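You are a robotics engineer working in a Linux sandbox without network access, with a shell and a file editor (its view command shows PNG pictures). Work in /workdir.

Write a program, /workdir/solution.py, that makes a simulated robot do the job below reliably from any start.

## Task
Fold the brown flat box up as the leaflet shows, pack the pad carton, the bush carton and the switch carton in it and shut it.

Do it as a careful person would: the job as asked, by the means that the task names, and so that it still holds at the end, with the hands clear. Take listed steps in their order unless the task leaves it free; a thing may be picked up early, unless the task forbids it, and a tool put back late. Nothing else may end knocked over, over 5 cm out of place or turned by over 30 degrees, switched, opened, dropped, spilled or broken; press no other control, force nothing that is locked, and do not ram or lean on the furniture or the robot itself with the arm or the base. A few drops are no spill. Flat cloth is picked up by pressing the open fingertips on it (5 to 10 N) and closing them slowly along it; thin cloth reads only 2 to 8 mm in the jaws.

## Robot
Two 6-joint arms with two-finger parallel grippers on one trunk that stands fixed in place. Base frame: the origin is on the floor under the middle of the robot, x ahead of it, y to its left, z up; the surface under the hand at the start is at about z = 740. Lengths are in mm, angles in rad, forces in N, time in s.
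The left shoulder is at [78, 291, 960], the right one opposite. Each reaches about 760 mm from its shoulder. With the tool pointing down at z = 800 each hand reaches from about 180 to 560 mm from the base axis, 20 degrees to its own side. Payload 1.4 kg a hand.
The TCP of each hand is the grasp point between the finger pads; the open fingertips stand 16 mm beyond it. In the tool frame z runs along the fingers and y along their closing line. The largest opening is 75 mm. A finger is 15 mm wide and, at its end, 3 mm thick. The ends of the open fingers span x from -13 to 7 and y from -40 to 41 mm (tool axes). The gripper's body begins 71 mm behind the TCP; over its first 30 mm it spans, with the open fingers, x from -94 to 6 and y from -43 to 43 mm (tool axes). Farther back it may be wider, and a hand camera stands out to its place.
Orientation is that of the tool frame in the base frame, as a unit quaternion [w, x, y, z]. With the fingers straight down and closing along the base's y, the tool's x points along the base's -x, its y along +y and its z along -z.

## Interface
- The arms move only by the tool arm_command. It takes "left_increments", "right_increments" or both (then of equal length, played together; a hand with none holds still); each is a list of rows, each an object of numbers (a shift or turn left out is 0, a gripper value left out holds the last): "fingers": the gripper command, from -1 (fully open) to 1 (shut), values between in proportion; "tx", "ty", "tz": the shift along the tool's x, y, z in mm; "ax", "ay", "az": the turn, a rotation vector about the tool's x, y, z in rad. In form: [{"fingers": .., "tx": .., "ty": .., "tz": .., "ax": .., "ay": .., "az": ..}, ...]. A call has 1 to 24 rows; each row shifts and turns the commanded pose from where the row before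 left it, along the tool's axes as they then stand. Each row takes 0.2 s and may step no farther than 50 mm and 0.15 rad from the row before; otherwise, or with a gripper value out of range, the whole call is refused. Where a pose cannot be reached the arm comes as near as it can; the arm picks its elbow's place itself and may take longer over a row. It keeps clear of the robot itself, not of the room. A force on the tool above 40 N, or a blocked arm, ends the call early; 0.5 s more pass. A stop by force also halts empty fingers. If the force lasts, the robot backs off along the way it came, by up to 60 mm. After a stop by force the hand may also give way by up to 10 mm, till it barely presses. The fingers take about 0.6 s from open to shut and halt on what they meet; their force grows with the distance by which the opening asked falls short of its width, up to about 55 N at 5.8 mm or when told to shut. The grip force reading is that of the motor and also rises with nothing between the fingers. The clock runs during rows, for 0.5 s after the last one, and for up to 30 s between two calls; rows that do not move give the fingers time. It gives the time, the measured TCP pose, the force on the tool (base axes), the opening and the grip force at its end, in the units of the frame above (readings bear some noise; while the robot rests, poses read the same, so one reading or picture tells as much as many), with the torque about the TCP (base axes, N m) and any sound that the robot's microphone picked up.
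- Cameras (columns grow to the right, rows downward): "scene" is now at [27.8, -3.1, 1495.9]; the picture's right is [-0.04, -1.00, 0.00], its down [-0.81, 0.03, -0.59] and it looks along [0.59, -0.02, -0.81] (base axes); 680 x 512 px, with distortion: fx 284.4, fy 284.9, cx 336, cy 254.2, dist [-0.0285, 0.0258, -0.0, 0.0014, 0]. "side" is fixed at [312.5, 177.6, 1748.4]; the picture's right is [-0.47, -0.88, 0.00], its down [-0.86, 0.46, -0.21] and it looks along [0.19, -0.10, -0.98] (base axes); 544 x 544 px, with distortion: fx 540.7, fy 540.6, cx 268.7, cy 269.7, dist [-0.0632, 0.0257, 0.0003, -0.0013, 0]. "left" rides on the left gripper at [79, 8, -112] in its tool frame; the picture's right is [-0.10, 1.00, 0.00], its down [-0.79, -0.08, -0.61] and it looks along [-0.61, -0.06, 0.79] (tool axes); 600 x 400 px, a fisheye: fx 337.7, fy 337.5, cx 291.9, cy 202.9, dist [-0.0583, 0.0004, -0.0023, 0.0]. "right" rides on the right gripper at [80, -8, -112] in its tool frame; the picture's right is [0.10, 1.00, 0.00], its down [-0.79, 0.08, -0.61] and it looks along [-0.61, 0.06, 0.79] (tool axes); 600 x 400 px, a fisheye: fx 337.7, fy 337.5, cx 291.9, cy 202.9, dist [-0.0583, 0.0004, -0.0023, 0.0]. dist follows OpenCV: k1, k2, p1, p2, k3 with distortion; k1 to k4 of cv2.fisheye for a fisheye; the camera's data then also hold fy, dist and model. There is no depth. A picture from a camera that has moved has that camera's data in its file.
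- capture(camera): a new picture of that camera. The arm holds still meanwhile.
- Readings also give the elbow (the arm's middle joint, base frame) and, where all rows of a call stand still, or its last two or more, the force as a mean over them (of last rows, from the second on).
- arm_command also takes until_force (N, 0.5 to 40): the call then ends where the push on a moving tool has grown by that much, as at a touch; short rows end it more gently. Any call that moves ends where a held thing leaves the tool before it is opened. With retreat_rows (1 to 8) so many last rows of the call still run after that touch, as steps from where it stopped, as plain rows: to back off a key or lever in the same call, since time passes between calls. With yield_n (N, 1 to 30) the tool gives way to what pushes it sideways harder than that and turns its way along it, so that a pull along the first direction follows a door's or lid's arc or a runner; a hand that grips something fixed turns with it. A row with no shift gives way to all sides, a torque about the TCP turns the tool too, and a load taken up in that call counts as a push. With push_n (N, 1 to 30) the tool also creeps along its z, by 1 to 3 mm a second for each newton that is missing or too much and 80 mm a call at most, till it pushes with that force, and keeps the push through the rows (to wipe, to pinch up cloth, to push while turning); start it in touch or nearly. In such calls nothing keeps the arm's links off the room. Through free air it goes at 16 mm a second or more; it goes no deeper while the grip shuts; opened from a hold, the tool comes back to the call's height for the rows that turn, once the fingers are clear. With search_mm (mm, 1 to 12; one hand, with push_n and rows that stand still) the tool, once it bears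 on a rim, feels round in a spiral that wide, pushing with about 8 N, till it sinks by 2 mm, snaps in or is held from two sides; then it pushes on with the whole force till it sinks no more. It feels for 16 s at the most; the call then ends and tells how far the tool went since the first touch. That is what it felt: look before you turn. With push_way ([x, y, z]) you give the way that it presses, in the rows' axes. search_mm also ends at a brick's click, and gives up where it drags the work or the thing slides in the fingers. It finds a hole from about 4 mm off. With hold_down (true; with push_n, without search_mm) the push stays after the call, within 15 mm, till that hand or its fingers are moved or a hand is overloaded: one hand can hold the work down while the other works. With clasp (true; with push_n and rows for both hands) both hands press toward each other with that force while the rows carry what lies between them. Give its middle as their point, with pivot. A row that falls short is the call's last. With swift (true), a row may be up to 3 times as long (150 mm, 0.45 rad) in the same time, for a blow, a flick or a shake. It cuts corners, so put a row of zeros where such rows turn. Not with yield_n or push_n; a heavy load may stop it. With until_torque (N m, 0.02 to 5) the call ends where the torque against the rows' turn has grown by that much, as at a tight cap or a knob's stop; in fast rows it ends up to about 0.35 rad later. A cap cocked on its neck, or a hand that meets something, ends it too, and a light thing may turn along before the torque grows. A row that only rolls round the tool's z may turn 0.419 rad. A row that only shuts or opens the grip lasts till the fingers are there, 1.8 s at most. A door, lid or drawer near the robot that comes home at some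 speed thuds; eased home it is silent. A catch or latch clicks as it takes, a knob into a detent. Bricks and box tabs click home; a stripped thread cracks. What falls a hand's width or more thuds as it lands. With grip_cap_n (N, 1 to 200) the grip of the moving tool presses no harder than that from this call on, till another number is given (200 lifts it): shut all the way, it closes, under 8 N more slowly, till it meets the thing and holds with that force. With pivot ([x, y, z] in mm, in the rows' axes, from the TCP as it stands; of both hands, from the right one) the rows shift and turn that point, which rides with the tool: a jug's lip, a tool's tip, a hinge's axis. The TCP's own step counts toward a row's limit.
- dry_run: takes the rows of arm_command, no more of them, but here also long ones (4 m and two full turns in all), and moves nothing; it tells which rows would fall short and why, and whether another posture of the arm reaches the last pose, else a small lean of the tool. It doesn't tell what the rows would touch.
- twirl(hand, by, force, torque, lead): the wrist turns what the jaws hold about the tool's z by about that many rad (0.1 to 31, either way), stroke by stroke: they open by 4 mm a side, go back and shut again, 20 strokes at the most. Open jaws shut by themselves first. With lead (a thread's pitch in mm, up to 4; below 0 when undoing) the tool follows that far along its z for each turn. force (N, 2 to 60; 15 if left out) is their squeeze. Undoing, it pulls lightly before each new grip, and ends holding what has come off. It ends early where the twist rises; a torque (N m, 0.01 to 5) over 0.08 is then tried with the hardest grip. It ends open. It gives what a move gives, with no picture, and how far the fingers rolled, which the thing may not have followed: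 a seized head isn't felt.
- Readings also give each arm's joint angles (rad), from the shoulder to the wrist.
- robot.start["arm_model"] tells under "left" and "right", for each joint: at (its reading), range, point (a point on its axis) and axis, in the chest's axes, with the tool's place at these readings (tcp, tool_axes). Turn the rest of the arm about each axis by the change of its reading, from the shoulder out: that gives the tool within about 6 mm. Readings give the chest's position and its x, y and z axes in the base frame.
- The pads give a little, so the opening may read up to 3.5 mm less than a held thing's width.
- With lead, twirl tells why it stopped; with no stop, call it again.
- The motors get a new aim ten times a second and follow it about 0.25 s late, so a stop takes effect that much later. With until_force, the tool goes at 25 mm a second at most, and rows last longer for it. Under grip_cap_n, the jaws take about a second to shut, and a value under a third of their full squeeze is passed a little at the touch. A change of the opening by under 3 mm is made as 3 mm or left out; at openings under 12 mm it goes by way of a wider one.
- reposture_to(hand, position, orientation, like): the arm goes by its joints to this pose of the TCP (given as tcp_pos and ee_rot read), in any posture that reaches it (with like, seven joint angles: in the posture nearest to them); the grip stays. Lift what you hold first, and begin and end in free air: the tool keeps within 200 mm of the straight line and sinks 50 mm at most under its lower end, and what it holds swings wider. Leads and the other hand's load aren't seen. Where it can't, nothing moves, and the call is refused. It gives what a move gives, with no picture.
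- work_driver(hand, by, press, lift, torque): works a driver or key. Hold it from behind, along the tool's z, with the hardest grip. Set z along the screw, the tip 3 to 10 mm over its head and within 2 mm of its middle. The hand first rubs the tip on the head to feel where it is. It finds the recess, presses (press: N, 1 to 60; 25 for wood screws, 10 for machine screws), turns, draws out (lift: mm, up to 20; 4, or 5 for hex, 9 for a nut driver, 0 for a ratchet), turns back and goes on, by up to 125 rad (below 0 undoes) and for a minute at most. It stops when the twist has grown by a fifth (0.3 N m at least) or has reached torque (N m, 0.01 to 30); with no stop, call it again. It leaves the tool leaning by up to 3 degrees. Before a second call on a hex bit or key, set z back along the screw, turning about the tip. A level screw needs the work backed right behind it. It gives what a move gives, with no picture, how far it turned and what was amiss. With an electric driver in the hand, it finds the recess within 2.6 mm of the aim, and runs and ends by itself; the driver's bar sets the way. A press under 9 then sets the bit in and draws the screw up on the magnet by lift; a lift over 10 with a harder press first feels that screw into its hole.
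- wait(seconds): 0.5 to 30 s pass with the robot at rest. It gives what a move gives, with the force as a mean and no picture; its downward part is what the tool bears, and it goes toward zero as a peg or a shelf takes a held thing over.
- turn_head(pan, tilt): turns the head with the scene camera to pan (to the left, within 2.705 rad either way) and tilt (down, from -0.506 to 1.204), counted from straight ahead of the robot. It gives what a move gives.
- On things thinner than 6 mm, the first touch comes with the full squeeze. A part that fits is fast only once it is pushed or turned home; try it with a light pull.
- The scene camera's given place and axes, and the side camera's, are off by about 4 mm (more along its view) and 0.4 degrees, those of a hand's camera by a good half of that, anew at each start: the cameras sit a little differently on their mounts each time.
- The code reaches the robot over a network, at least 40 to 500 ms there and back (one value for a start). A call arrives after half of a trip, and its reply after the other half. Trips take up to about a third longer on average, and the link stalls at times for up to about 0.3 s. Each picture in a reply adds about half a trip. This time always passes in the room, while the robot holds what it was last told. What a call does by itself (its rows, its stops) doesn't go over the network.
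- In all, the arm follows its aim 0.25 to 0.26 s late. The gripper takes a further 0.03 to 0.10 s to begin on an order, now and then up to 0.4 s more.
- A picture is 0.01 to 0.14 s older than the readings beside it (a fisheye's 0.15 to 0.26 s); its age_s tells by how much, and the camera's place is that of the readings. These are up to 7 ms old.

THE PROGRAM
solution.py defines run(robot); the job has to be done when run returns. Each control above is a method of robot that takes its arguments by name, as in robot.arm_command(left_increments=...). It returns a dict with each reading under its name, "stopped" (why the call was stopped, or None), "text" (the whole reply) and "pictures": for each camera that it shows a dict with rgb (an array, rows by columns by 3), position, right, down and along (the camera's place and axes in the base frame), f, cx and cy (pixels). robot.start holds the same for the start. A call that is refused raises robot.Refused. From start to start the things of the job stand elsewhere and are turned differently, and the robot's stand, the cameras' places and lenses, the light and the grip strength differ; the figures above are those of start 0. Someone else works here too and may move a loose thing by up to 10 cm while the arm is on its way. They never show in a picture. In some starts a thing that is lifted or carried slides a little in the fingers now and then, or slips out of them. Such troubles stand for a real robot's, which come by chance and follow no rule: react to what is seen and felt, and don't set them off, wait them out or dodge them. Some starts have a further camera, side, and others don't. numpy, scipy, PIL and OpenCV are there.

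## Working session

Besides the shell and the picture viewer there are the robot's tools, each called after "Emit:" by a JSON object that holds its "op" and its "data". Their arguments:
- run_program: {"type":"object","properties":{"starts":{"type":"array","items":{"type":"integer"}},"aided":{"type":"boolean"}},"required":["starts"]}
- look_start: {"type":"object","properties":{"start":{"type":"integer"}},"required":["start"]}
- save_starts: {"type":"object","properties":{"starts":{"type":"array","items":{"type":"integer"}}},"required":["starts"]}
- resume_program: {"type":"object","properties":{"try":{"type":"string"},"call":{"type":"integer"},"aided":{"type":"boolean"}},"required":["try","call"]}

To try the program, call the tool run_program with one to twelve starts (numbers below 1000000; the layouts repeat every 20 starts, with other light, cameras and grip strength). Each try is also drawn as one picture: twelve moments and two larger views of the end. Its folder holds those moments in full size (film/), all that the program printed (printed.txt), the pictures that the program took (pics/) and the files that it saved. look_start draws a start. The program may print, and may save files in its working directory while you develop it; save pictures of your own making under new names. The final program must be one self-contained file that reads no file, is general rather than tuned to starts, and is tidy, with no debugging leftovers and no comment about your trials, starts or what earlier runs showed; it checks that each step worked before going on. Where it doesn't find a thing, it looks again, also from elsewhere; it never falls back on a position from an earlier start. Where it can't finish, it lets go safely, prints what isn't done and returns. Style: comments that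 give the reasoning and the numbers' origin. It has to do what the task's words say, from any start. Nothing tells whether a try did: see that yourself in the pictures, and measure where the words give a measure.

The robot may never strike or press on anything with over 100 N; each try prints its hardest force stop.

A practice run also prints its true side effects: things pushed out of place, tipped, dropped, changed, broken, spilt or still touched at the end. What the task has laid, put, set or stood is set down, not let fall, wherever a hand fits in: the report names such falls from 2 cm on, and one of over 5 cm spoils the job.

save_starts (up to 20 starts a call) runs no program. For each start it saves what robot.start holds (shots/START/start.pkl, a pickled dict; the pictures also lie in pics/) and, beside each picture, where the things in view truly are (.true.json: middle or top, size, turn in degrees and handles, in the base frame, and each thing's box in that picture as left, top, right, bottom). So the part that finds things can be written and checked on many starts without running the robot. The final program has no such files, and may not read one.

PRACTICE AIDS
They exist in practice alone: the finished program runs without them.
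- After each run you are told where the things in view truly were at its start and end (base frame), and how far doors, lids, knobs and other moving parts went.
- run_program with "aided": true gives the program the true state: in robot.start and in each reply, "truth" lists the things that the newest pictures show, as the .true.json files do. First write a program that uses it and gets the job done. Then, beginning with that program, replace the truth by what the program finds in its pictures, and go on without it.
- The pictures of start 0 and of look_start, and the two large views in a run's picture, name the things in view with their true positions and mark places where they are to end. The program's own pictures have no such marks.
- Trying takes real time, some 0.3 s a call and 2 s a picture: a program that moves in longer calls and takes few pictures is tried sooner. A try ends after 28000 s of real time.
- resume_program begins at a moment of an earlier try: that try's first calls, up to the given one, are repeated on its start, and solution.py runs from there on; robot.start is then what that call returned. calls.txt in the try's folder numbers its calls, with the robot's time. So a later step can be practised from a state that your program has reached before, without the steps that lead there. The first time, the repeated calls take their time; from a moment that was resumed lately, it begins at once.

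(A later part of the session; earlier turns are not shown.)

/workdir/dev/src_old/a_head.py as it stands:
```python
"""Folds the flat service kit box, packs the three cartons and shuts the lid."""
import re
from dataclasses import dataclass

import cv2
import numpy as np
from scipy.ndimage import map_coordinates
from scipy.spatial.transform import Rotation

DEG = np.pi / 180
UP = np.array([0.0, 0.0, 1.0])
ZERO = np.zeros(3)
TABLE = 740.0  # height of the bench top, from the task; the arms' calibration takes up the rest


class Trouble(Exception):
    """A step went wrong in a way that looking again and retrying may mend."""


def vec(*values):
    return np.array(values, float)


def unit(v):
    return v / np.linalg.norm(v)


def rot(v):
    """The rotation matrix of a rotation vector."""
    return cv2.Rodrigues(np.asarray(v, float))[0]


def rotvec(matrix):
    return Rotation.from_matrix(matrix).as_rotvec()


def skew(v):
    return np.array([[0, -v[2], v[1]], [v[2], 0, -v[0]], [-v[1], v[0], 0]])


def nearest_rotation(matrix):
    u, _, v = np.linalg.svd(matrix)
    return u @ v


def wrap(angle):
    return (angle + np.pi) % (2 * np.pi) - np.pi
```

```bash
cd /workdir; cat src/a_head.py src/b_camera.py src/c_box.py
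```

```text
"""Folds the flat service kit box, packs the three cartons and shuts the lid."""
import itertools
import re
from contextlib import suppress
from dataclasses import dataclass, replace

import cv2
import numpy as np
from scipy.ndimage import binary_fill_holes, map_coordinates
from scipy.spatial.transform import Rotation

DEG = np.pi / 180
UP = np.array([0.0, 0.0, 1.0])
AHEAD = np.array([1.0, 0.0, 0.0])
ZERO = np.zeros(3)
TABLE = 740.0  # height of the bench top, from the task; the arms' calibration takes up the rest


class Trouble(Exception):
    """A step went wrong in a way that looking again and retrying may mend."""


def vec(*values):
    return np.array(values, float)


def unit(v):
    return v / np.linalg.norm(v)


def lean(way, toward, angle):
    """A way turned by so many degrees toward another that is square to it."""
    return way * np.cos(angle * DEG) + toward * np.sin(angle * DEG)


def rot(v):
    """The rotation matrix of a rotation vector."""
    return cv2.Rodrigues(np.asarray(v, float))[0]


def rotvec(matrix):
    return Rotation.from_matrix(matrix).as_rotvec()


def skew(v):
    return np.array([[0, -v[2], v[1]], [v[2], 0, -v[0]], [-v[1], v[0], 0]])


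def nearest_rotation(matrix):
    u, _, v = np.linalg.svd(matrix)
    return u @ v


def wrap(angle):
    return (angle + np.pi) % (2 * np.pi) - np.pi


# ---------------------------------------------------------------- pictures

class Picture:
    """One picture with its lens and its camera's place."""

    def __init__(self, data):
        self.rgb = np.asarray(data["rgb"])
        self.position = vec(*data["position"])
        self.axes = nearest_rotation(np.array([data["right"], data["down"], data["along"]], float).T)
        # As reported; and the part of the state that holds this camera's errors, the map from there
        # to its shift and turn, and the point that it turns about.
        self.reported, self.block, self.errors, self.pivot = (self.position, self.axes), None, None, None
        self.focal = vec(data["f"], data.get("fy", data["f"]))
        self.centre = vec(data["cx"], data["cy"])
        self.dist = vec(*data.get("dist", [0] * 5))
        self.fisheye = data.get("model") == "fisheye"
        colour = cv2.GaussianBlur(self.rgb.astype("f4"), (0, 0), 0.8)
        self.light = colour.mean(-1)
        # Red minus blue over the sum: about 0.17 higher on card than on the bench, in light or shade.
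        self.brown = (colour[..., 0] - colour[..., 2]) / (colour.sum(-1) + 10)
        # The black hands hide things. Card in shade is as dark but browner, and dark lines under
        # 5 px are only its cut edges.
        dark = self.light < 0.45 * np.percentile(self.light, 85)
        black = dark & (self.brown < np.median(np.append(self.brown[dark], 0)) + 0.1)
        black = cv2.morphologyEx(black.astype("u1"), cv2.MORPH_OPEN, np.ones((5, 5)))
        self.hidden = cv2.dilate(black, np.ones((7, 7)))

    def correct(self, error):
        """Shifts and turns the camera from its reported place."""
        position, axes = self.reported
        self.position = self.pivot + error[:3] + rot(error[3:]) @ (position - self.pivot)
        self.axes = rot(error[3:]) @ axes

    def project(self, points):
        x, y, z = np.moveaxis((points - self.position) @ self.axes, -1, 0)
        k = self.dist
        if self.fisheye:
            r = np.hypot(x, y) + 1e-9
            t = np.minimum(np.arctan2(r, z), 1.5)
            gain = t * np.polyval([k[3], k[2], k[1], k[0], 1], t * t) / r
            u, v = x * gain, y * gain
        else:
            z = np.maximum(z, 0.4 * np.hypot(x, y) + 1e-9)
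            x, y = x / z, y / z
            r2 = x * x + y * y
            gain = np.polyval([k[4], k[1], k[0], 1], r2)
            u = x * gain + 2 * k[2] * x * y + k[3] * (r2 + 2 * x * x)
            v = y * gain + 2 * k[3] * x * y + k[2] * (r2 + 2 * y * y)
        return np.stack([u, v], -1) * self.focal + self.centre

    @staticmethod
    def sample(image, pixels, outside=np.nan, order=1):
        return map_coordinates(image, [pixels[..., 1], pixels[..., 0]], order=order, cval=outside)

    def shows(self, pixels):
        return self.sample(self.hidden, pixels, 1, 0) == 0

    def draw(self, shape):
        """For each pixel, 0 where it should show no card, 1 on card, and 2 on the tray's steep walls."""
        image = np.zeros(self.light.shape, "f4")
        for corners, (name, _) in sorted(zip(shape.panels(), OUTLINES), key=lambda pair: pair[0][:, 2].mean()):
            normal = unit(np.cross(corners[1] - corners[0], corners[2] - corners[0]))
            facing_up = 1 if name in LID_PARTS else normal[2] * np.sign(normal @ (self.position - corners[0]))
            # The lens bends the sides, so each is drawn in four pieces.
            points = np.linspace(corners, np.roll(corners, -1, 0), 4, endpoint=False, axis=1).reshape(-1, 3)
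            cv2.fillPoly(image, [(self.project(points) * 16).round().astype("i4")],
                         np.interp(facing_up, (0.2, 0.7), (2, 1)), shift=4)
        return image

    def contrast(self, pixels, normals):
        """The steepest change of light or colour across each pixel's edge, within 1.5 px of it."""
        line = pixels[:, None] + normals[:, None] * np.arange(-2.5, 3)[None, :, None]
        light, brown = np.log(self.sample(self.light, line) + 5), self.sample(self.brown, line)
        change = np.abs(light[:, 2:] - light[:, :-2]) + 2.5 * np.abs(brown[:, 2:] - brown[:, :-2])
        return np.nan_to_num((change * (0.7, 1, 1, 0.7)).max(1))

    def finger_end(self, near):
        """The pixel of a black finger's end, which points up in its hand's pictures, or None."""
        corner = np.round(near).astype(int) - 18
        patch = self.light[corner[1]:corner[1] + 40, corner[0]:corner[0] + 37]
        patch = cv2.resize(patch, None, fx=4, fy=4, interpolation=cv2.INTER_CUBIC)
        finger, behind = np.percentile(patch[-20:], 10), np.median(patch[:40])
        _, labels = cv2.connectedComponents((patch < (finger + behind) / 2).astype("u1"))
        rows, columns = np.nonzero(labels == labels[-1, patch[-1].argmin()])
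        if behind < 1.6 * finger or rows.min() < 4 or np.ptp(columns[rows < rows.min() + 16]) > 48:
            return None
        return corner + (vec(columns[rows < rows.min() + 8].mean(), rows.min()) - 1.5) / 4


# ---------------------------------------------------------------- the box

def both_halves(half):
    return half + [(-x, y) for x, y in half[::-1]]


def box_panels():
    """name: (parent, a point on the crease, the crease's axis, outline, all as the blank lies flat).

    Box axes: origin under the middle of the base, y toward the lid, z up. The sizes are the
    blank's, measured in rectified pictures. A positive turn about the axis folds a panel inward.
    """
    panels = {
        "base": (None, None, None, both_halves([(101.5, -71.5), (101.5, 71.5)])),
        "front": ("base", (0, -71.5), (-1, 0), both_halves([(101.5, -122.5), (101.5, -71.5)])),
        "top": ("front", (0, -122.5), (-1, 0), both_halves([(99, -129.8), (99, -122.5)])),
        "inner": ("top", (0, -129.8), (-1, 0), both_halves([(95, -177.5), (98.5, -129.8)])),
        "back": ("base", (0, 71.5), (1, 0), both_halves([(100.5, 71.5), (100.5, 122.5)])),
        "lid": ("back", (0, 122.5), (1, 0), both_halves([(97, 122.5), (97, 255.5)])),
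        "flap": ("lid", (0, 255.5), (1, 0), both_halves([(92, 255.5), (80, 298)])),
    }
    side = np.array([(101.5, -68), (152.4, -68), (152.4, 68), (101.5, 68)])
    ear = np.array([(103.5, 68), (150.5, 68), (150.5, 109), (140, 127), (103.5, 127)])
    wing = np.array([(97, 129), (107, 132), (116, 139), (126, 151), (140, 177), (140, 232), (97, 249)])
    for sx in (1, -1):
        panels["side", sx] = ("base", (101.5 * sx, 0), (0, -sx), side * (sx, 1))
        panels["wing", sx] = ("lid", (97 * sx, 0), (0, -sx), wing * (sx, 1))
        for sy in (1, -1):
            panels["ear", sx, sy] = (("side", sx), (0, 68 * sy), (sy, 0), ear * (sx, sy))
    return panels


CARD = 3.0
PANELS = box_panels()
NAMES = list(PANELS)
CREASES = NAMES[1:]
TABS = [np.array([(38, -177.5), (42, -180), (70, -180), (74, -177.5)]) * (sx, 1) for sx in (1, -1)]


STRIP, COVER = ("front", "top", "inner"), ("back", "lid")


def resting_angles(creases):
    """The angles in which a crease, or a chain of them, may be found."""
    if creases == STRIP:  # the top is too narrow to tell its two creases apart
        return [(wall, bent, bent) for wall in range(0, 91, 6) for bent in range(0, 91, 6)]
    if creases == COVER:  # the back wall rises first, till it stands at its ears
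        totals = np.r_[0:160:4, 160:183:2]
        backs = np.interp(totals, (0, 66, 100, 150, 165), (0, 40, 52, 84, 88))
        return np.c_[backs, totals - backs]
    # Only the ears bend far backward. It is near square that the last degrees count.
    return np.r_[-56 if creases[0][0] == "ear" else -8:70:6, 70:112:2][:, None]


def lineage(name):
    return [] if name == "base" else [name] + lineage(PANELS[name][0])


LID_PARTS = [name for name in CREASES if "back" in lineage(name)]


def anticlockwise(outline):
    outline = np.array(outline, float)
    return outline if cv2.contourArea(outline.astype("f4"), True) > 0 else outline[::-1]


OUTLINES = [(name, anticlockwise(PANELS[name][3])) for name in NAMES]
OUTLINES += [("inner", anticlockwise(tab)) for tab in TABS]


def edge_samples(step=4.0):
    """Points along all outlines, with the way along the edge, the way out and the panel's number."""
    rows = []
    for name, outline in OUTLINES:
        for a, b in zip(outline, np.roll(outline, -1, 0)):
            length = np.linalg.norm(b - a)
            along = (b - a) / length
            for s in np.linspace(3, length - 3, int(length / step)) if length > 9 else []:
                rows.append([*(a + s * along), 0, *along, 0, along[1], -along[0], 0, NAMES.index(name)])
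    rows = np.array(rows)
    return rows[:, :3], rows[:, 3:6], rows[:, 6:9], rows[:, 9].astype(int)


EDGE_AT, EDGE_ALONG, EDGE_OUT, EDGE_PANEL = edge_samples()
MOVED_BY = np.array([[crease in lineage(name) for crease in CREASES] for name in NAMES])


class Shape:
    """The box at one place, with one set of crease angles."""

    def __init__(self, values):
        self.origin = vec(values[0], values[1], TABLE)
        self.axes = rot(UP * values[2])
        self.frames = {"base": (self.origin + UP * CARD / 2, self.axes)}
        self.hinges = []
        for name, angle in zip(CREASES, values[3:]):
            parent, point, axis, _ = PANELS[name]
            shift, axes = self.frames[parent]
            point, axis = vec(*point, 0), vec(*axis, 0)
            turn = rot(axis * angle)
            self.frames[name] = (shift + axes @ (point - turn @ point), axes @ turn)
            self.hinges.append((shift + axes @ point, axes @ axis))

    def panels(self):
        """The corners of each panel in the room."""
        return [self.frames[name][0] + outline @ self.frames[name][1][:, :2].T for name, outline in OUTLINES]

    def edges(self):
        """The edge samples in the room: place on the card's middle plane, along, out, face normal."""
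        shift = np.array([self.frames[name][0] for name in NAMES])[EDGE_PANEL]
        axes = np.array([self.frames[name][1] for name in NAMES])[EDGE_PANEL]
        at, along, out = (np.einsum("nij,nj->ni", axes, v) for v in (EDGE_AT, EDGE_ALONG, EDGE_OUT))
        return shift + at, along, out, axes[:, :, 2]

    def covers(self, eye, points, margin=0.0):
        """For each point, the share of the way from the eye at which card is first met (or inf)."""
        first = np.full(len(points), np.inf)
        for name, outline in OUTLINES:
            shift, axes = self.frames[name]
            start, ways = (eye - shift) @ axes, (points - eye) @ axes
            sides = np.roll(outline, -1, 0) - outline
            normals = np.c_[sides[:, 1], -sides[:, 0]] / np.linalg.norm(sides, axis=1)[:, None]
            limits = np.r_[(normals * outline).sum(1) + margin, CARD / 2 + margin, CARD / 2 + margin]
            normals = np.vstack([np.c_[normals, np.zeros(len(normals))], UP, -UP])
            rate = ways @ normals.T + 1e-12
            share = (limits - normals @ start) / rate
            enter = np.where(rate < 0, share, 0).max(1)
            leave = np.where(rate > 0, share, np.inf).min(1)
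            first = np.where(enter < leave, np.minimum(first, enter), first)
        return first

    def motion(self, points, panels, gradient):
        """How gradient . point changes with the box's place and its crease angles."""
        columns = [gradient[:, 0], gradient[:, 1], np.cross(points - self.origin, gradient)[:, 2]]
        for k, (point, axis) in enumerate(self.hinges):
            columns.append(np.cross(points - point, gradient) @ axis * MOVED_BY[panels, k])
        return np.stack(columns, 1)


def image_normals(picture, points, along):
    pixels = picture.project(points)
    tangent = picture.project(points + along) - pixels
    length = np.linalg.norm(tangent, axis=1, keepdims=True) + 1e-9
    return pixels, tangent[:, ::-1] * (1, -1) / length


def pixel_gradient(picture, points, normals):
    """Pixels across the edge for each millimetre that its point moves."""
    pixels = picture.project(points)
    return np.stack([((picture.project(points + e) - pixels) * normals).sum(1) for e in np.eye(3)], 1)


def silhouette(shape, picture):
    """The edge samples where card should stand against something else, and the way out there."""
    at, along, out, face = shape.edges()
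    across = np.cross(along, at - picture.position)
    across /= np.linalg.norm(across, axis=1, keepdims=True) + 1e-9
    found = []
    for sign in (1, -1):
        way = sign * across
        # Of the cut edge's two rims, the one farther out in the picture makes the outline.
        rim = at + face * np.sign((face * way).sum(1))[:, None] * CARD / 2
        clear = (out * way).sum(1) > -0.15
        for gap in (0.8, 4.0):
            clear[clear] = np.isinf(shape.covers(picture.position, (rim + gap * way)[clear]))
        found.append((rim[clear], along[clear], way[clear], EDGE_PANEL[clear]))
    rim, along, way, panels = (np.concatenate(part) for part in zip(*found))
    pixels, normals = image_normals(picture, rim, along)
    normals *= np.sign(((picture.project(rim + way) - pixels) * normals).sum(1))[:, None]
    return rim, panels, pixels, normals


def find_edges(picture, pixels, normals, reach):
    """Searches across each expected edge for the step from card to bench. Gives found, offset."""
    offsets = np.arange(-reach.max() - 3, reach.max() + 3.1, 0.5)
    line = pixels[:, None] + normals[:, None] * offsets[None, :, None]
    brown = np.where(picture.shows(line), picture.sample(picture.brown, line), np.nan)
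    step = np.nan_to_num(brown[:, :-6] - brown[:, 6:], nan=-1)
    offsets = offsets[3:-3]
    nearness = np.abs(offsets) / reach[:, None]
    best = np.where(nearness < 1, step * (1 - 0.3 * nearness), -1).argmax(1).clip(1, len(offsets) - 2)
    before, peak, after = (step[np.arange(len(best)), best + k] for k in (-1, 0, 1))
    found = (peak > 0.04) & (before > 0) & (after > 0) & (peak >= np.maximum(before, after))
    fine = 0.25 * (before - after) / np.minimum(before - 2 * peak + after, -1e-6)
    return found, offsets[best] + fine.clip(-0.5, 0.5)


def card_evidence(shape, picture):
    """For each pixel, whether it shows card and not bench, and steep card and not level, from -1 to 1.

    Both are scaled by the square millimetres that a pixel covers.
    """
    visible = picture.hidden == 0
    level = (picture.draw(shape) == 1) & visible
    if not level.any():
        return np.zeros((2, *visible.shape))
    card = np.clip((picture.brown - np.median(picture.brown[level]) + 0.07) / 0.04, -1, 1)
    # The light comes from above. The tray's walls show about half as light as level card.
    steep = np.clip((0.66 - picture.light / np.percentile(picture.light[level], 70)) / 0.1, -1, 1)
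    area = (np.linalg.norm(shape.origin - picture.position) / picture.focal[0]) ** 2
    return np.array([card, steep * (card > 0)]) * visible * area


def likeness(shape, samples, picture, evidence):
    """How well a shape covers the card in a picture, and how well these of its edge samples show."""
    at, along, out, _ = (part[samples] for part in shape.edges())
    free = np.isinf(shape.covers(picture.position, at + out))
    pixels, normals = image_normals(picture, at[free], along[free])
    seen = picture.shows(pixels)
    # Plain card shows a contrast under 0.08, an edge one of 0.3 or more.
    edges = (np.tanh(picture.contrast(pixels[seen], normals[seen]) / 0.3) - 0.4).sum()
    drawn = picture.draw(shape)
    return edges + (evidence[0][drawn > 0].sum() + (evidence[1] * (drawn - 1))[drawn > 1].sum()) / 30
```

```bash
cd /workdir; cat src/d_belief.py
```

```text
# ---------------------------------------------------------------- what is known

# The spread of each arm's errors before it has seen anything (the task gives some millimetres and
# 2 to 6 degrees in all): joint zeros, camera mount, sag per N m, the arm's foot, joint gains.
ARM_SPREAD = np.r_[[0.04] * 6, [3.5] * 3, [0.005] * 3, [0.02] * 4, [10] * 3, [0.05] * 3, [0.03] * 6]
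HEAD_SPREAD = vec(5, 5, 8, 0.01, 0.01, 0.01)
# What these errors leave unexplained from one picture to the next (play in the gears).
PLAY = vec(0.8, 0.8, 0.8, 0.004, 0.004, 0.004)
BOX = slice(0, 3 + len(CREASES))
HEAD = slice(BOX.stop, BOX.stop + 6)
ARMS = {"left": slice(HEAD.stop, HEAD.stop + len(ARM_SPREAD))}
ARMS["right"] = slice(ARMS["left"].stop, ARMS["left"].stop + len(ARM_SPREAD))


class Belief:
    """A Kalman filter over the box's place and creases and the errors of the head and the arms.

    The box is the one gauge that all cameras see, so each picture of it both finds the box and
    tells where the hand that took it truly is.
    """

    def __init__(self):
        spread = np.r_[10, 10, 0.05, [0.003] * len(CREASES), HEAD_SPREAD, ARM_SPREAD, ARM_SPREAD]
        self.mean = np.zeros(len(spread))
        self.cov = np.diag(spread ** 2)

    def shape(self):
        return Shape(self.mean[BOX])

    def angle(self, crease):
        return self.mean[3 + CREASES.index(crease)] / DEG

    def expect(self, crease, angle, spread):
        """After a fold: the crease should now stand at this angle, give or take spread (degrees)."""
        k = 3 + CREASES.index(crease)
        self.cov[k, :] = self.cov[:, k] = 0
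        self.mean[k], self.cov[k, k] = angle * DEG, (spread * DEG) ** 2

    def shaken(self, shift, turn):
        """The box may have slid by so many mm and degrees, and a raised lid have swung as far."""
        swung = np.array([name in LID_PARTS for name in CREASES]) * (self.angle("back") > 5)
        self.cov[BOX, BOX] += np.diag(np.r_[shift, shift, turn * DEG, swung * turn * DEG] ** 2)

    def put(self, values):
        """The box was found anew, to within a cell and a step of find_box's search."""
        self.cov[:3, :] = self.cov[:, :3] = 0
        self.mean[BOX] = values
        self.shaken(10, 3)

    def scan(self, pictures, creases):
        """Tries a crease or a chain of creases at all angles and takes what matches the pictures best.

        Unlike observe, this needs no good guess, and it also sees card in front of card.
        """
        values, numbers = self.mean[BOX].copy(), [CREASES.index(crease) for crease in creases]
        moved = MOVED_BY[EDGE_PANEL][:, numbers].any(1)
        evidence = [card_evidence(self.shape(), picture) for picture in pictures]

        def score(angles):
            values[np.add(numbers, 3)] = np.multiply(angles, DEG)
            return sum(likeness(Shape(values), moved, *pair) for pair in zip(pictures, evidence))

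        for crease, angle in zip(creases, max(resting_angles(creases), key=score)):
            self.expect(crease, angle, 2.5 * len(creases))

    def measure(self, block, jacobian, values, spread):
        """Takes in that jacobian times a block of the state gives these values."""
        gain = self.cov[:, block] @ jacobian.T
        gain = gain @ np.linalg.inv(jacobian @ gain[block] + np.eye(len(values)) * spread ** 2)
        self.mean = self.mean + gain @ (values - jacobian @ self.mean[block])
        self.cov = self.cov - gain @ jacobian @ self.cov[block]

    def observe(self, picture):
        """Fits the box's outline in a picture and corrects the picture's camera.

        Gives the number of outline samples that fit: 0 if the box is not where it should be.
        """
        size = len(self.mean)
        to_camera = np.c_[np.zeros((6, size)), np.eye(6)]
        to_camera[:, picture.block] = picture.errors
        prior = np.r_[self.mean, np.zeros(6)]
        cov = np.diag(np.r_[np.zeros(size), PLAY ** 2])
        cov[:size, :size] = self.cov
        information = np.linalg.inv(cov)
        state, posterior = prior, information
        for limit in (45, 30, 18, 10, 6, 4, 3):
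            picture.correct(to_camera @ state)
            centre, shape = picture.pivot + to_camera[:3] @ state, Shape(state[BOX])
            points, panels, pixels, normals = silhouette(shape, picture)
            gradient = pixel_gradient(picture, points, normals)
            jacobian = -np.c_[gradient, np.cross(points - centre, gradient)] @ to_camera
            jacobian[:, BOX] = shape.motion(points, panels, gradient)
            seen = picture.shows(pixels) & picture.shows(pixels + 3 * normals)
            if seen.sum() < 10:
                break
            doubt = np.sqrt(((jacobian @ cov) * jacobian).sum(1))
            reach = np.minimum(3 * doubt + 3, limit)
            found, offset = find_edges(picture, pixels, normals, reach)
            jacobian, offset, width = jacobian[found], offset[found], np.maximum(reach[found] / 4, 1)
            change = np.zeros(len(state))
            for _ in range(4):
                # Neighbouring samples share their errors, so each counts as if 1.5 px or more off.
                weight = (1 + ((offset - jacobian @ change) / width) ** 2) ** -2 / (1.5 * width) ** 2
                posterior = information + jacobian.T @ (jacobian * weight[:, None])
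                pull = jacobian.T @ (weight * offset) + information @ (prior - state)
                change = np.linalg.solve(posterior, pull)
            state = state + change
        else:
            good = int((np.abs(offset - jacobian @ change) < 1.2).sum())
            if good >= max(15, 0.4 * seen.sum()):
                picture.correct(to_camera @ state)
                self.mean, self.cov = state[:size], np.linalg.inv(posterior)[:size, :size]
                return good
        picture.correct(to_camera @ prior)
        return 0
```

```bash
cd /workdir; cat src/e_arm.py
```

```text
# ---------------------------------------------------------------- the arms

JOINTS = [0, 1, 3, 4, 5, 6]  # the third of the seven readings is not a joint of this arm
# From the force read against the lag behind the command: each joint's stiffness (N m a rad), and
# the lag that its friction leaves (rad).
STIFFNESS = vec(70, 75, 75, 10, 10, 10)
FRICTION_LAG = vec(4, 9, 9, 9, 5, 7) / 1000
FLEX = 0.1  # under load the links bend by a further tenth of the joints' lag, which no reading shows
MID_POSTURE = vec(0.7, 0.6, 1.6, 0.9, 1.57, 0)
TIP = vec(0, 0, 15)  # the end of the shut fingers, in the tool's axes
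FINGER_ENDS = np.array([(6.4, 39, 14.6), (6.4, -39, 14.6)])  # the open ends as the camera sees them
ROW_TIME = 0.2
FAST = 230.0  # mm a second: just under a row's limit


@dataclass
class Step:
    """Bring the tool's point to at, with these axes, this opening and this force on the work."""
    at: np.ndarray
    axes: np.ndarray
    point: np.ndarray = None
    opening: float = None
    force: np.ndarray = None
    speed: float = 150.0


class Arm:
    """One arm: its kinematics, its true place, and the rows that take it along a path."""

    def __init__(self, start, name, belief):
        self.name, self.belief = name, belief
        self.side = 1 if name == "left" else -1
        model = start["arm_model"][name]
        chest, axes = vec(*start["chest position"]), np.array(start["chest axes"]).T
        self.zero, self.limits = np.array(model["at"])[JOINTS], np.array(model["range"])[JOINTS]
        self.points = np.array(model["point"])[JOINTS] @ axes.T + chest
        self.joint_axes = np.array([unit(axes @ model["axis"][j]) for j in JOINTS])
        self.tool = axes @ model["tcp"] + chest, nearest_rotation(axes @ np.array(model["tool_axes"]).T)
        self.foot = self.points[0]
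        self.read(start)
        self.restart()

    def read(self, reply):
        self.readings = list(reply[self.name + "_joint angles"])
        self.joints = np.array(self.readings)[JOINTS]
        w, x, y, z = reply[self.name + "_ee_rot"]
        self.reading = vec(*reply[self.name + "_tcp_pos"]), Rotation.from_quat([x, y, z, w]).as_matrix()
        self.opening = reply[self.name + "_opening"]
        self.felt = vec(*reply[self.name + "_ft_force"])

    def restart(self):
        self.command, self.commanded_joints = self.reading, self.joints
        self.goal_joints = self.joints
        self.force, self.lead, self.heading = ZERO, np.zeros(6), np.zeros(6)

    def chain(self, joints):
        """The tool's place and axes, a point on each joint's axis, and the tool's Jacobian."""
        turn, shift, points, axes = np.eye(3), ZERO, [], []
        for point, axis, angle in zip(self.points, self.joint_axes, joints - self.zero):
            points.append(turn @ point + shift)
            axes.append(turn @ axis)
            local = rot(axis * angle)
            shift, turn = shift + turn @ (point - local @ point), turn @ local
        at, points, axes = turn @ self.tool[0] + shift, np.array(points), np.array(axes)
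        return at, turn @ self.tool[1], points, np.vstack([np.cross(axes, at - points).T, axes.T])

    def solve(self, at, axes, joints=None):
        """Joints for a pose, and how far they stay from their limits (below 0: out of reach)."""
        if joints is None:
            bearing = np.arctan2(at[1] - self.foot[1], at[0] - self.foot[0])
            joints = np.r_[bearing * self.joint_axes[0, 2], MID_POSTURE[1:]]
        scale = vec(1, 1, 1, 200, 200, 200)
        for _ in range(60):
            now, now_axes, _, jacobian = self.chain(joints)
            error = np.r_[at - now, cv2.Rodrigues(axes @ now_axes.T)[0].ravel()] * scale
            if np.abs(error).max() < 0.02:
                return joints, min((joints - self.limits[:, 0]).min(), (self.limits[:, 1] - joints).min())
            jacobian = jacobian * scale[:, None]
            change = np.linalg.solve(jacobian.T @ jacobian + 25 * np.eye(6), jacobian.T @ error)
            joints = joints + change * min(1, 0.4 / np.abs(change).max())
        return joints, -1.0

    def errors(self, joints, camera=False):
        """How the tool (or its camera) is shifted and turned by each error of ARM_SPREAD."""
        at, axes, points, jacobian = self.chain(joints)
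        # Rough link masses (kg) are enough: the fitted sag of each joint scales its torque.
        loads = [(2, (points[1] + points[2]) / 2, 1.5), (3, (points[2] + points[3]) / 2, 1.0),
                 (4, points[4], 0.5), (5, points[5], 0.4), (6, at + axes @ (-35, 0, -100), 0.7)]
        torque = np.zeros(6)
        for count, centre, mass in loads:
            moments = np.cross(centre - points[:count], -UP * 9.81 * mass / 1000)
            torque[:count] += (moments * jacobian[3:, :count].T).sum(1)
        foot = np.eye(6)
        foot[:3, 3:] = -skew(at - self.foot)
        return np.hstack([jacobian, np.kron(np.eye(2), axes) * camera, (jacobian * torque)[:, 1:5],
                          foot, jacobian * (joints - MID_POSTURE)])

    def error(self, joints):
        return self.errors(joints) @ self.belief.mean[ARMS[self.name]]

    def see_fingers(self, picture):
        """The open fingers' ends in the hand's own picture show how its camera sits on its mount."""
        at, axes = self.reading
        ends = at + FINGER_ENDS @ axes.T
        expected = picture.project(ends)
        found = [picture.finger_end(pixel) for pixel in expected]
        if self.opening > 74 and all(pixel is not None for pixel in found):
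            points = ends.repeat(2, 0)
            gradient = pixel_gradient(picture, points, np.tile(np.eye(2), (2, 1)))
            mount = self.errors(self.joints, camera=True) - self.errors(self.joints)
            jacobian = -np.c_[gradient, np.cross(points - at, gradient)] @ mount
            self.belief.measure(ARMS[self.name], jacobian, (found - expected).ravel(), 1.0)

    def pose(self):
        """Where the tool truly is."""
        error = self.error(self.joints) - FLEX * self.chain(self.joints)[3] @ self.lead
        return self.reading[0] + error[:3], rot(error[3:]) @ self.reading[1]

    def pose_at(self, joints):
        """Where the tool truly is at these joint readings, without a load."""
        (at, axes), error = self.chain(joints)[:2], self.error(joints)
        return at + error[:3], rot(error[3:]) @ axes

    def where(self, point=TIP):
        at, axes = self.pose()
        return at + axes @ point

    def give(self, way, point=TIP):
        """How many millimetres the tool's point gives along a way for each newton along it."""
        _, axes, _, jacobian = self.chain(self.joints)
        return ((np.r_[way, np.cross(axes @ point, way)] @ jacobian) ** 2 / STIFFNESS).sum() / 1000

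    def margin(self, at, axes, point=TIP):
        """How far the joints stay from their limits (rad) with the tool's point at this place."""
        return self.joints_for(at - axes @ point, axes)[1]

    def away(self, at):
        return unit((at - self.foot) * (1, 1, 0))

    def easy_axes(self, at, tilt=0.0, roll=0.0):
        """The hand tilted away from the arm's foot, and rolled so that its camera goes outward."""
        camera = rot(-UP * self.side * roll * DEG) @ -self.away(at)
        return rot(np.cross(self.away(at), UP) * tilt * DEG) @ hand_axes(-UP, camera)

    def off(self, step, shift, **changes):
        """A step through free air, shifted from another. It tilts outward if its reach needs it."""
        at, point = step.at + shift, TIP if step.point is None else step.point
        tilted = (rot(np.cross(self.away(at), UP) * tilt * DEG) @ step.axes for tilt in range(0, 60, 4))
        axes = next((axes for axes in tilted if self.margin(at, axes, point) > 0.15), step.axes)
        return replace(step, **{"at": at, "axes": axes, "force": None, "speed": FAST, **changes})

    def above(self, at, tilt=0.0, roll=0.0, opening=None):
        """A step through free air to an easy pose."""
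        return self.off(Step(at, self.easy_axes(at, tilt, roll), opening=opening), ZERO)

    def joints_for(self, at, axes, near=None):
        """The joint readings at which the tool truly has this pose, and their margin."""
        near = self.solve(at, axes, near)[0]
        error = self.error(near)
        return self.solve(at - error[:3], rot(-error[3:]) @ axes, near)

    def rows_to(self, joints, opening):
        """Rows that take the command to these joints, within a row's 50 mm and 0.15 rad."""
        at, axes = self.chain(joints)[:2]
        count = 1 + int(max(np.linalg.norm(at - self.command[0]) / 47,
                            np.linalg.norm(rotvec(self.command[1].T @ axes)) / 0.14))
        rows = []
        for between in np.linspace(self.commanded_joints, joints, count + 1)[1:]:
            at, axes = self.chain(between)[:2]
            move = np.r_[self.command[1].T @ (at - self.command[0]), rotvec(self.command[1].T @ axes)]
            rows.append(dict(zip(("tx", "ty", "tz", "ax", "ay", "az"), move.tolist())))
            if opening is not None:
                rows[-1]["fingers"] = float(np.clip(1 - opening / 37.5, -1, 1))
            self.command = at, axes
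        self.commanded_joints = joints
        return rows

    def plan(self, step):
        """Rows for one step. The command leads the path by what force and friction will bend."""
        self.step = step
        point = TIP if step.point is None else step.point
        force = ZERO if step.force is None else step.force
        first, (last, margin) = self.goal_joints, self.joints_for(step.at - step.axes @ point, step.axes)
        if margin < 0.01:
            raise Trouble(f"the {self.name} arm cannot reach {step.at.round()}")
        start, start_axes = self.pose_at(first)
        start, start_force, stride = start + start_axes @ point, self.force, step.speed * ROW_TIME
        count = max(1, np.linalg.norm(step.at - start) / stride,
                    np.linalg.norm(rotvec(start_axes.T @ step.axes)) / 0.1,
                    np.linalg.norm(force - start_force) / max(2, stride / 4))
        rows = []
        for share in np.linspace(0, 1, int(np.ceil(count - 0.05)) + 1)[1:]:
            # The point goes straight. The hand turns as the joints would, so never past their limits.
            between = first + (last - first) * share
            axes = self.pose_at(between)[1]
            joints, margin = self.joints_for(start + (step.at - start) * share - axes @ point, axes, between)
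            joints = joints if margin > 0.08 else between
            self.force = start_force + (force - start_force) * share
            wrench = np.r_[self.force, np.cross(axes @ point, self.force)] / 1000
            lead = self.chain(joints)[3].T @ wrench / STIFFNESS
            # Friction opposes a joint's motion, or the growing load on one that stands still.
            loading = np.where(np.abs(lead) > np.abs(self.lead), lead - self.lead, 0)
            moving = joints - self.goal_joints
            drive = np.where(np.abs(moving) > 0.002, moving, moving + loading)
            self.heading = np.clip(self.heading + drive / 0.002, -1, 1)
            self.goal_joints, self.lead = joints, lead
            rows += self.rows_to(joints + (1 + FLEX) * lead + FRICTION_LAG * self.heading, step.opening)
        return rows


def hand_axes(along, camera, pitch=0.0):
    """Tool axes with the fingers along one way and the camera to another, then pitched toward it."""
    z = unit(along)
    x = unit(camera - z * (z @ camera))
    return np.array([x, np.cross(z, x), z]).T @ rot(vec(0, pitch * DEG, 0))
```

```bash
cd /workdir; cat src/f_find.py src/g_cell.py
```

```text
# ---------------------------------------------------------------- finding things on the bench

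class View:
    """A picture laid onto a level plane, in colours relative to the bench's own.

    Row i, column j shows the place corner + step * (i, j).
    """

    def __init__(self, picture, height, corner=(60.0, -720.0), shape=(180, 360), step=4.0):
        self.eye, self.height, self.corner, self.step = picture.position, height, vec(*corner), step
        self.places = self.corner + step * np.moveaxis(np.indices(shape), 0, -1)
        pixels = picture.project(np.dstack([self.places, np.full(shape, height)])).astype("f4")
        rgb = cv2.remap(picture.rgb, pixels, None, cv2.INTER_LINEAR).astype("f4")
        # Of the bright part of the view, the bench is the widest stretch and less brown than card.
        light, brown = rgb.mean(-1), (rgb[..., 0] - rgb[..., 2]) / (rgb.sum(-1) + 10)
        bright = light >= 0.65 * np.percentile(light, 90)
        rgb /= np.median(rgb[bright & (brown < np.percentile(brown[bright], 20) + 0.04)], 0) + 0.1
        self.light = rgb.mean(-1)
        self.red, self.green, self.blue = np.moveaxis(rgb, -1, 0) / (rgb.sum(-1) + 0.05)
        brown = self.red - self.blue
        self.card = (brown > 0.08) & (brown < 0.35) & (self.light > 0.5)
        self.bench = (np.abs(brown) < 0.05) & (self.light > 0.6)

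    def cells(self, points):
        """Where points of the room appear, as OpenCV's column and row in sixteenths."""
        rays = points - self.eye
        places = self.eye[:2] + rays[:, :2] * (self.height - self.eye[2]) / rays[:, 2:]
        return ((places - self.corner)[:, ::-1] / self.step * 16).round().astype("i4")

    def mask(self, solids):
        mask = np.zeros(self.light.shape, "u1")
        for corners in solids:
            cv2.fillConvexPoly(mask, cv2.convexHull(self.cells(corners)), 1, shift=4)
        return mask

    def match(self, evidence, solids, band):
        """The shift at which solids cover most evidence and a band of mm around them least."""
        mask = self.mask(solids)
        around = cv2.dilate(mask, np.ones((1 + 2 * int(band / self.step),) * 2))
        column, row, width, height = cv2.boundingRect(around)
        template = (2.0 * mask - around)[row:row + height, column:column + width].astype("f4")
        evidence = np.pad(evidence, ((height // 2,) * 2, (width // 2,) * 2)).astype("f4")
        score = cv2.matchTemplate(evidence, template, cv2.TM_CCORR) / np.abs(template).sum()
        best = np.unravel_index(score.argmax(), score.shape)
        return score[best], (vec(*best) - (row + height // 2, column + width // 2)) * self.step


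def find_box(picture, angles, yaws):
    """The share that matches, and the place and turn, of the box folded to these angles."""
    view = View(picture, TABLE + CARD)
    # Steep card is dark but as brown as any. The cartons in the box leave holes in it.
    card = binary_fill_holes((view.red - view.blue > 0.08) & (view.light > 0.15))
    evidence = card * 1.0 - (view.bench & ~card)

    def match(middle, yaw):
        score, shift = view.match(evidence, Shape(np.r_[middle, yaw, angles]).panels(), 16)
        return (score, *(middle + shift), yaw)

    # Raised panels look different from place to place, so they are drawn again where they were found.
    _, *place, best = max(match(view.places.mean((0, 1)), yaw) for yaw in yaws)
    return max(match(vec(*place), best + turn * DEG) for turn in (-4, -2, 0, 2, 4))


def find_bench_edge(picture):
    """The x from which on the bench is seen. The robot's own table hides any edge nearer than 190."""
    view = View(picture, TABLE)
    top = cv2.morphologyEx((view.bench | view.card).astype("u1"), cv2.MORPH_OPEN, np.ones((15, 1)))
    ahead = np.abs(view.places[0, :, 1]) < 450
    return float(np.median(view.places[top.argmax(0), 0, 0][ahead]))


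# Length, width and height, measured in rectified pictures like the blank.
CARTONS = {"pad": (74, 54, 17), "bush": (60, 32, 20), "switch": (64, 30, 22)}


def carton_evidence(view, name):
    """From 1 where the view has this carton's colour to -1 where it has another; 0 on black."""
    if name == "bush":
        # Yellow comes to 0.18, card to 0.04, and card in the box's shade to 0.11.
        level = view.green - view.blue - np.abs(view.red - view.green) / 2
        level = level - np.interp(view.light, (0.4, 0.7), (0.16, 0.09))
    elif name == "switch":
        level = view.blue - view.red - 0.07
    else:
        # White is told from the grey bench by the light nearby, as shade falls on both alike.
        window = (1 + 2 * int(70 / view.step),) * 2
        weight = (view.bench & (view.light < 1.12)) + 1e-3 * (view.light > 0.6) + 1e-6
        nearby = np.clip(cv2.blur(view.light * weight, window) / cv2.blur(weight, window), 0.5, 1.08)
        level = np.minimum(view.light / nearby - 1.1, 0.11 - np.abs(view.red - view.blue))
    black = (level < 0) & (view.light < 0.45) & (view.red - view.blue < 0.12)
    evidence = (np.clip(level / 0.04, -1, 1) * ~black).astype("f4")
    # A patch longer than any carton is the leaflet or an arm. Print leaves gaps of up to 14 mm.
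    _, labels, boxes, _ = cv2.connectedComponentsWithStats((evidence > 0.3).astype("u1"))
    evidence[(boxes[labels, 2:4].max(-1) * view.step > 125) & (labels > 0)] = -1
    return cv2.morphologyEx(evidence, cv2.MORPH_CLOSE, np.ones((1 + 2 * int(7 / view.step),) * 2))


def find_carton(picture, name, near=None, floor=TABLE):
    """A carton's place and turn, anywhere on the bench or within 130 mm of near; else None."""
    size = vec(*CARTONS[name])
    window = ((110.0, -680.0), (220, 454), 3.0) if near is None else (near[:2] - 130, (174, 174), 1.5)
    view = View(picture, floor + size[2], *window)
    evidence = carton_evidence(view, name)
    # The white carton's shaded sides are as grey as the bench, so only its top counts.
    levels = (1,) if name == "pad" else (0, 1)
    corners = np.array([(x, y, z) for x in (-0.5, 0.5) for y in (-0.5, 0.5) for z in levels]) * size

    def solid(place):
        return [corners @ rot(UP * place[2]).T + (*place[:2], floor)]

    middle, found = view.places.mean((0, 1)), []
    for yaw in np.arange(0, 180, 10) * DEG:
        score, shift = view.match(evidence, solid([*middle, yaw]), 15)
        found.append((score, *(middle + shift), yaw))
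    place = vec(*max(found)[1:])
    for stride in (4, 4, 2, 2, 1, 1):
        for way in np.diag([1, 1, 2 * DEG]) * stride:
            place = max((place, place - way, place + way),
                        key=lambda trial: (view.mask(solid(trial)) * evidence).sum())
    return place if max(found)[0] > 0.7 else None


# ---------------------------------------------------------------- the robot as a whole

PARKED = vec(300, 420, 950)  # the left hand's place out of the head's view of the box
WIDE = vec(180, 540, 1000)  # and out of its view of the whole bench


class Cell:
    """The robot's controls, with both arms and the belief kept up to date.

    The blank lies with its lid to the right or to the left. All moves are written for the right
    and mirrored for the left: front is the arm at the box's front wall, back the one at its lid.
    """

    def __init__(self, robot):
        self.robot, self.belief = robot, Belief()
        self.left, self.right = (Arm(robot.start, name, self.belief) for name in ("left", "right"))
        self.arms = (self.left, self.right)
        self.mirror, self.bench_edge, self.clicks = 1, None, 0

    @property
    def front(self):
        return self.arms[::self.mirror][0]

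    @property
    def back(self):
        return self.arms[::self.mirror][1]

    def other(self, arm):
        return self.right if arm is self.left else self.left

    def way(self, x, y, z=0.0):
        """A way in the box's axes, in the room."""
        return rot(UP * self.belief.mean[2]) @ vec(x, y, z)

    def at(self, x, y, z=0.0):
        """A point in the box's axes, in the room."""
        return vec(*self.belief.mean[:2], TABLE) + self.way(x, y, z)

    def place(self, x, y=0.0, turn=0.0):
        """A place for the box, mirrored. Unturned, it lies straight across the bench."""
        return vec(x, y * self.mirror, (90 + self.mirror * (90 + turn)) * DEG)

    def read(self, reply):
        for arm in self.arms:
            arm.read(reply)
        self.clicks += reply["text"].count("click")

    def restart(self):
        """Commands each hand to where it is. After a stop its command is only roughly known."""
        for arm in self.arms:
            arm.restart()
            x, y, z, w = Rotation.from_matrix(arm.command[1]).as_quat()
            with suppress(self.robot.Refused):
                self.read(self.robot.reposture_to(hand=arm.name, position=arm.command[0].tolist(),
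                                                  orientation=[w, x, y, z], like=arm.readings))

    def move(self, paths, tries=6, **options):
        """Takes each arm along its steps, two arms step for step together."""
        before = [dict(vars(arm)) for arm in paths]
        rows, ends = {arm: [] for arm in paths}, []
        try:
            for steps in zip(*paths.values()):
                for arm, step in zip(paths, steps):
                    rows[arm] += arm.plan(step)
                ends.append(max(map(len, rows.values())))
                for some in rows.values():
                    some += [{}] * (ends[-1] - len(some))
        except Trouble:
            for arm, state in zip(paths, before):
                vars(arm).update(state)
            raise
        for first in range(0, ends[-1], 24):
            chunk = {arm.name + "_increments": rows[arm][first:first + 24] for arm in paths}
            reply = self.robot.arm_command(**chunk, **options)
            self.read(reply)
            if not reply["stopped"] and "out of reach" not in reply["text"]:
                continue
            pressing = {arm: [arm.step] for arm in self.arms if arm not in paths and arm.force.any()}
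            self.restart()
            # Card that slides between the fingers passes for a thing lost: press on and carry on.
            row = re.search(r"row (\d+).*held thing left", reply["stopped"] or "")
            if not row or not tries:
                raise Trouble(reply["stopped"] or "out of reach")
            if pressing:
                self.move(pressing, tries - 1)
            done = np.searchsorted(ends, first + int(row[1]))
            return self.move({arm: steps[done:] for arm, steps in paths.items()}, tries - 1, **options)

    def go(self, arm, *steps, **options):
        self.move({arm: steps}, **options)

    def pause(self, seconds):
        self.read(self.robot.wait(seconds=seconds))

    def grip(self, arm, step, force, least):
        """Shuts the fingers at this step, and checks that at least so many mm lie between them."""
        self.go(arm, *[replace(step, opening=0)] * 4, grip_cap_n=force)
        if arm.opening < least:
            raise Trouble(f"the {arm.name} hand shut on nothing")

    def park(self, *arms, at=PARKED, opening=None):
        self.move({arm: [arm.above(at * (1, arm.side, 1), opening=opening)] for arm in arms or self.arms})

    def back_off(self):
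        """Eases both hands where they are, lets go, draws them out along their fingers and parks."""
        for arm in self.arms:
            at, axes = arm.pose()
            here, opening = Step(at, axes, ZERO, speed=60), min(arm.opening + 20, 75)
            out = arm.off(here, -60 * axes[:, 2], speed=100)
            self.go(arm, here, *[replace(here, opening=opening)] * 2, out,
                    arm.off(out, UP * max(0, PARKED[2] - out.at[2])))
        self.park()

    def picture(self, arm=None):
        """A picture from a hand or else the head, with the known errors of its camera put right."""
        camera = arm.name if arm else "scene"
        reply = self.robot.capture(camera=camera)
        self.clicks += reply["text"].count("click")
        picture = Picture(reply["pictures"][camera])
        if arm:
            arm.see_fingers(picture)
            picture.block, picture.pivot = ARMS[arm.name], arm.reading[0]
            picture.errors = arm.errors(arm.joints, camera=True)
        else:
            picture.block, picture.pivot = HEAD, picture.position
            picture.errors = np.kron(np.eye(2), picture.axes)
        picture.correct(picture.errors @ self.belief.mean[picture.block])
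        return picture

    def sees_box(self, arm=None):
        return self.belief.observe(self.picture(arm)) > 0

    def look(self, arm):
        """Checks the box's place from this hand, else from the head. It may have slid meanwhile."""
        picture = self.picture(arm)
        for shift, turn in ((3, 1), (12, 4)):
            self.belief.shaken(shift, turn)
            if self.belief.observe(picture):
                return
        if not self.sees_box():
            raise Trouble("the box is not where it was")

    def survey(self):
        """Finds the box with the head, wherever it lies and however far a raised lid has swung."""
        belief, picture = self.belief, self.picture()
        belief.shaken(4, 1)
        if belief.observe(picture):
            return picture
        # Shut, the box looks the same from both ends. Once found, it won't have turned round.
        yaws = belief.mean[2] + np.arange(-45, 46, 3) * DEG if self.bench_edge else np.arange(0, 360, 3) * DEG
        guesses = [belief.mean[BOX][3:].copy()]
        if belief.angle("back") > 5:
            for angles in resting_angles(COVER)[::3]:
                guesses.append(guesses[0].copy())
                guesses[-1][[CREASES.index(crease) for crease in COVER]] = angles * DEG
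        (share, *place), angles = max(((find_box(picture, guess, yaws), guess) for guess in guesses),
                                      key=lambda found: found[0])
        if share < 0.5:
            raise Trouble("the box is not in view")
        belief.put(np.r_[place, angles])
        belief.observe(picture)
        return picture

    def sights(self, creases):
        """Pictures of these panels from the head and, slantwise from either side, from both hands."""
        self.park()
        pictures = [self.survey()]
        corners = np.vstack([corners for corners, (name, _) in zip(self.belief.shape().panels(), OUTLINES)
                             if name in creases])
        target = (corners.min(0) + corners.max(0)) / 2
        height = max(corners[:, 2].max() for corners in self.belief.shape().panels()) + 50
        for arm in self.arms:
            # From here the target lies 300 mm off, in the half of the picture that the hand leaves free.
            at = arm.foot + arm.away(target) * max(np.linalg.norm((target - arm.foot)[:2]) - 90, 250)
            self.go(arm, arm.above(vec(*at[:2], max(target[2] + 150, height)), 24, opening=75))
            pictures.append(self.picture(arm))
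            self.park(arm)
        return pictures

    def inspect(self, *groups):
        """Measures the angles of creases, group by group. Those of a group are searched together."""
        creases = [crease for group in groups for crease in group]
        for crease in creases:
            self.belief.expect(crease, self.belief.angle(crease), 8)
        pictures = self.sights(creases)
        for group in groups:
            self.belief.scan(pictures, group)
        self.belief.shaken(3, 1)
        for picture in pictures:
            self.belief.observe(picture)
```

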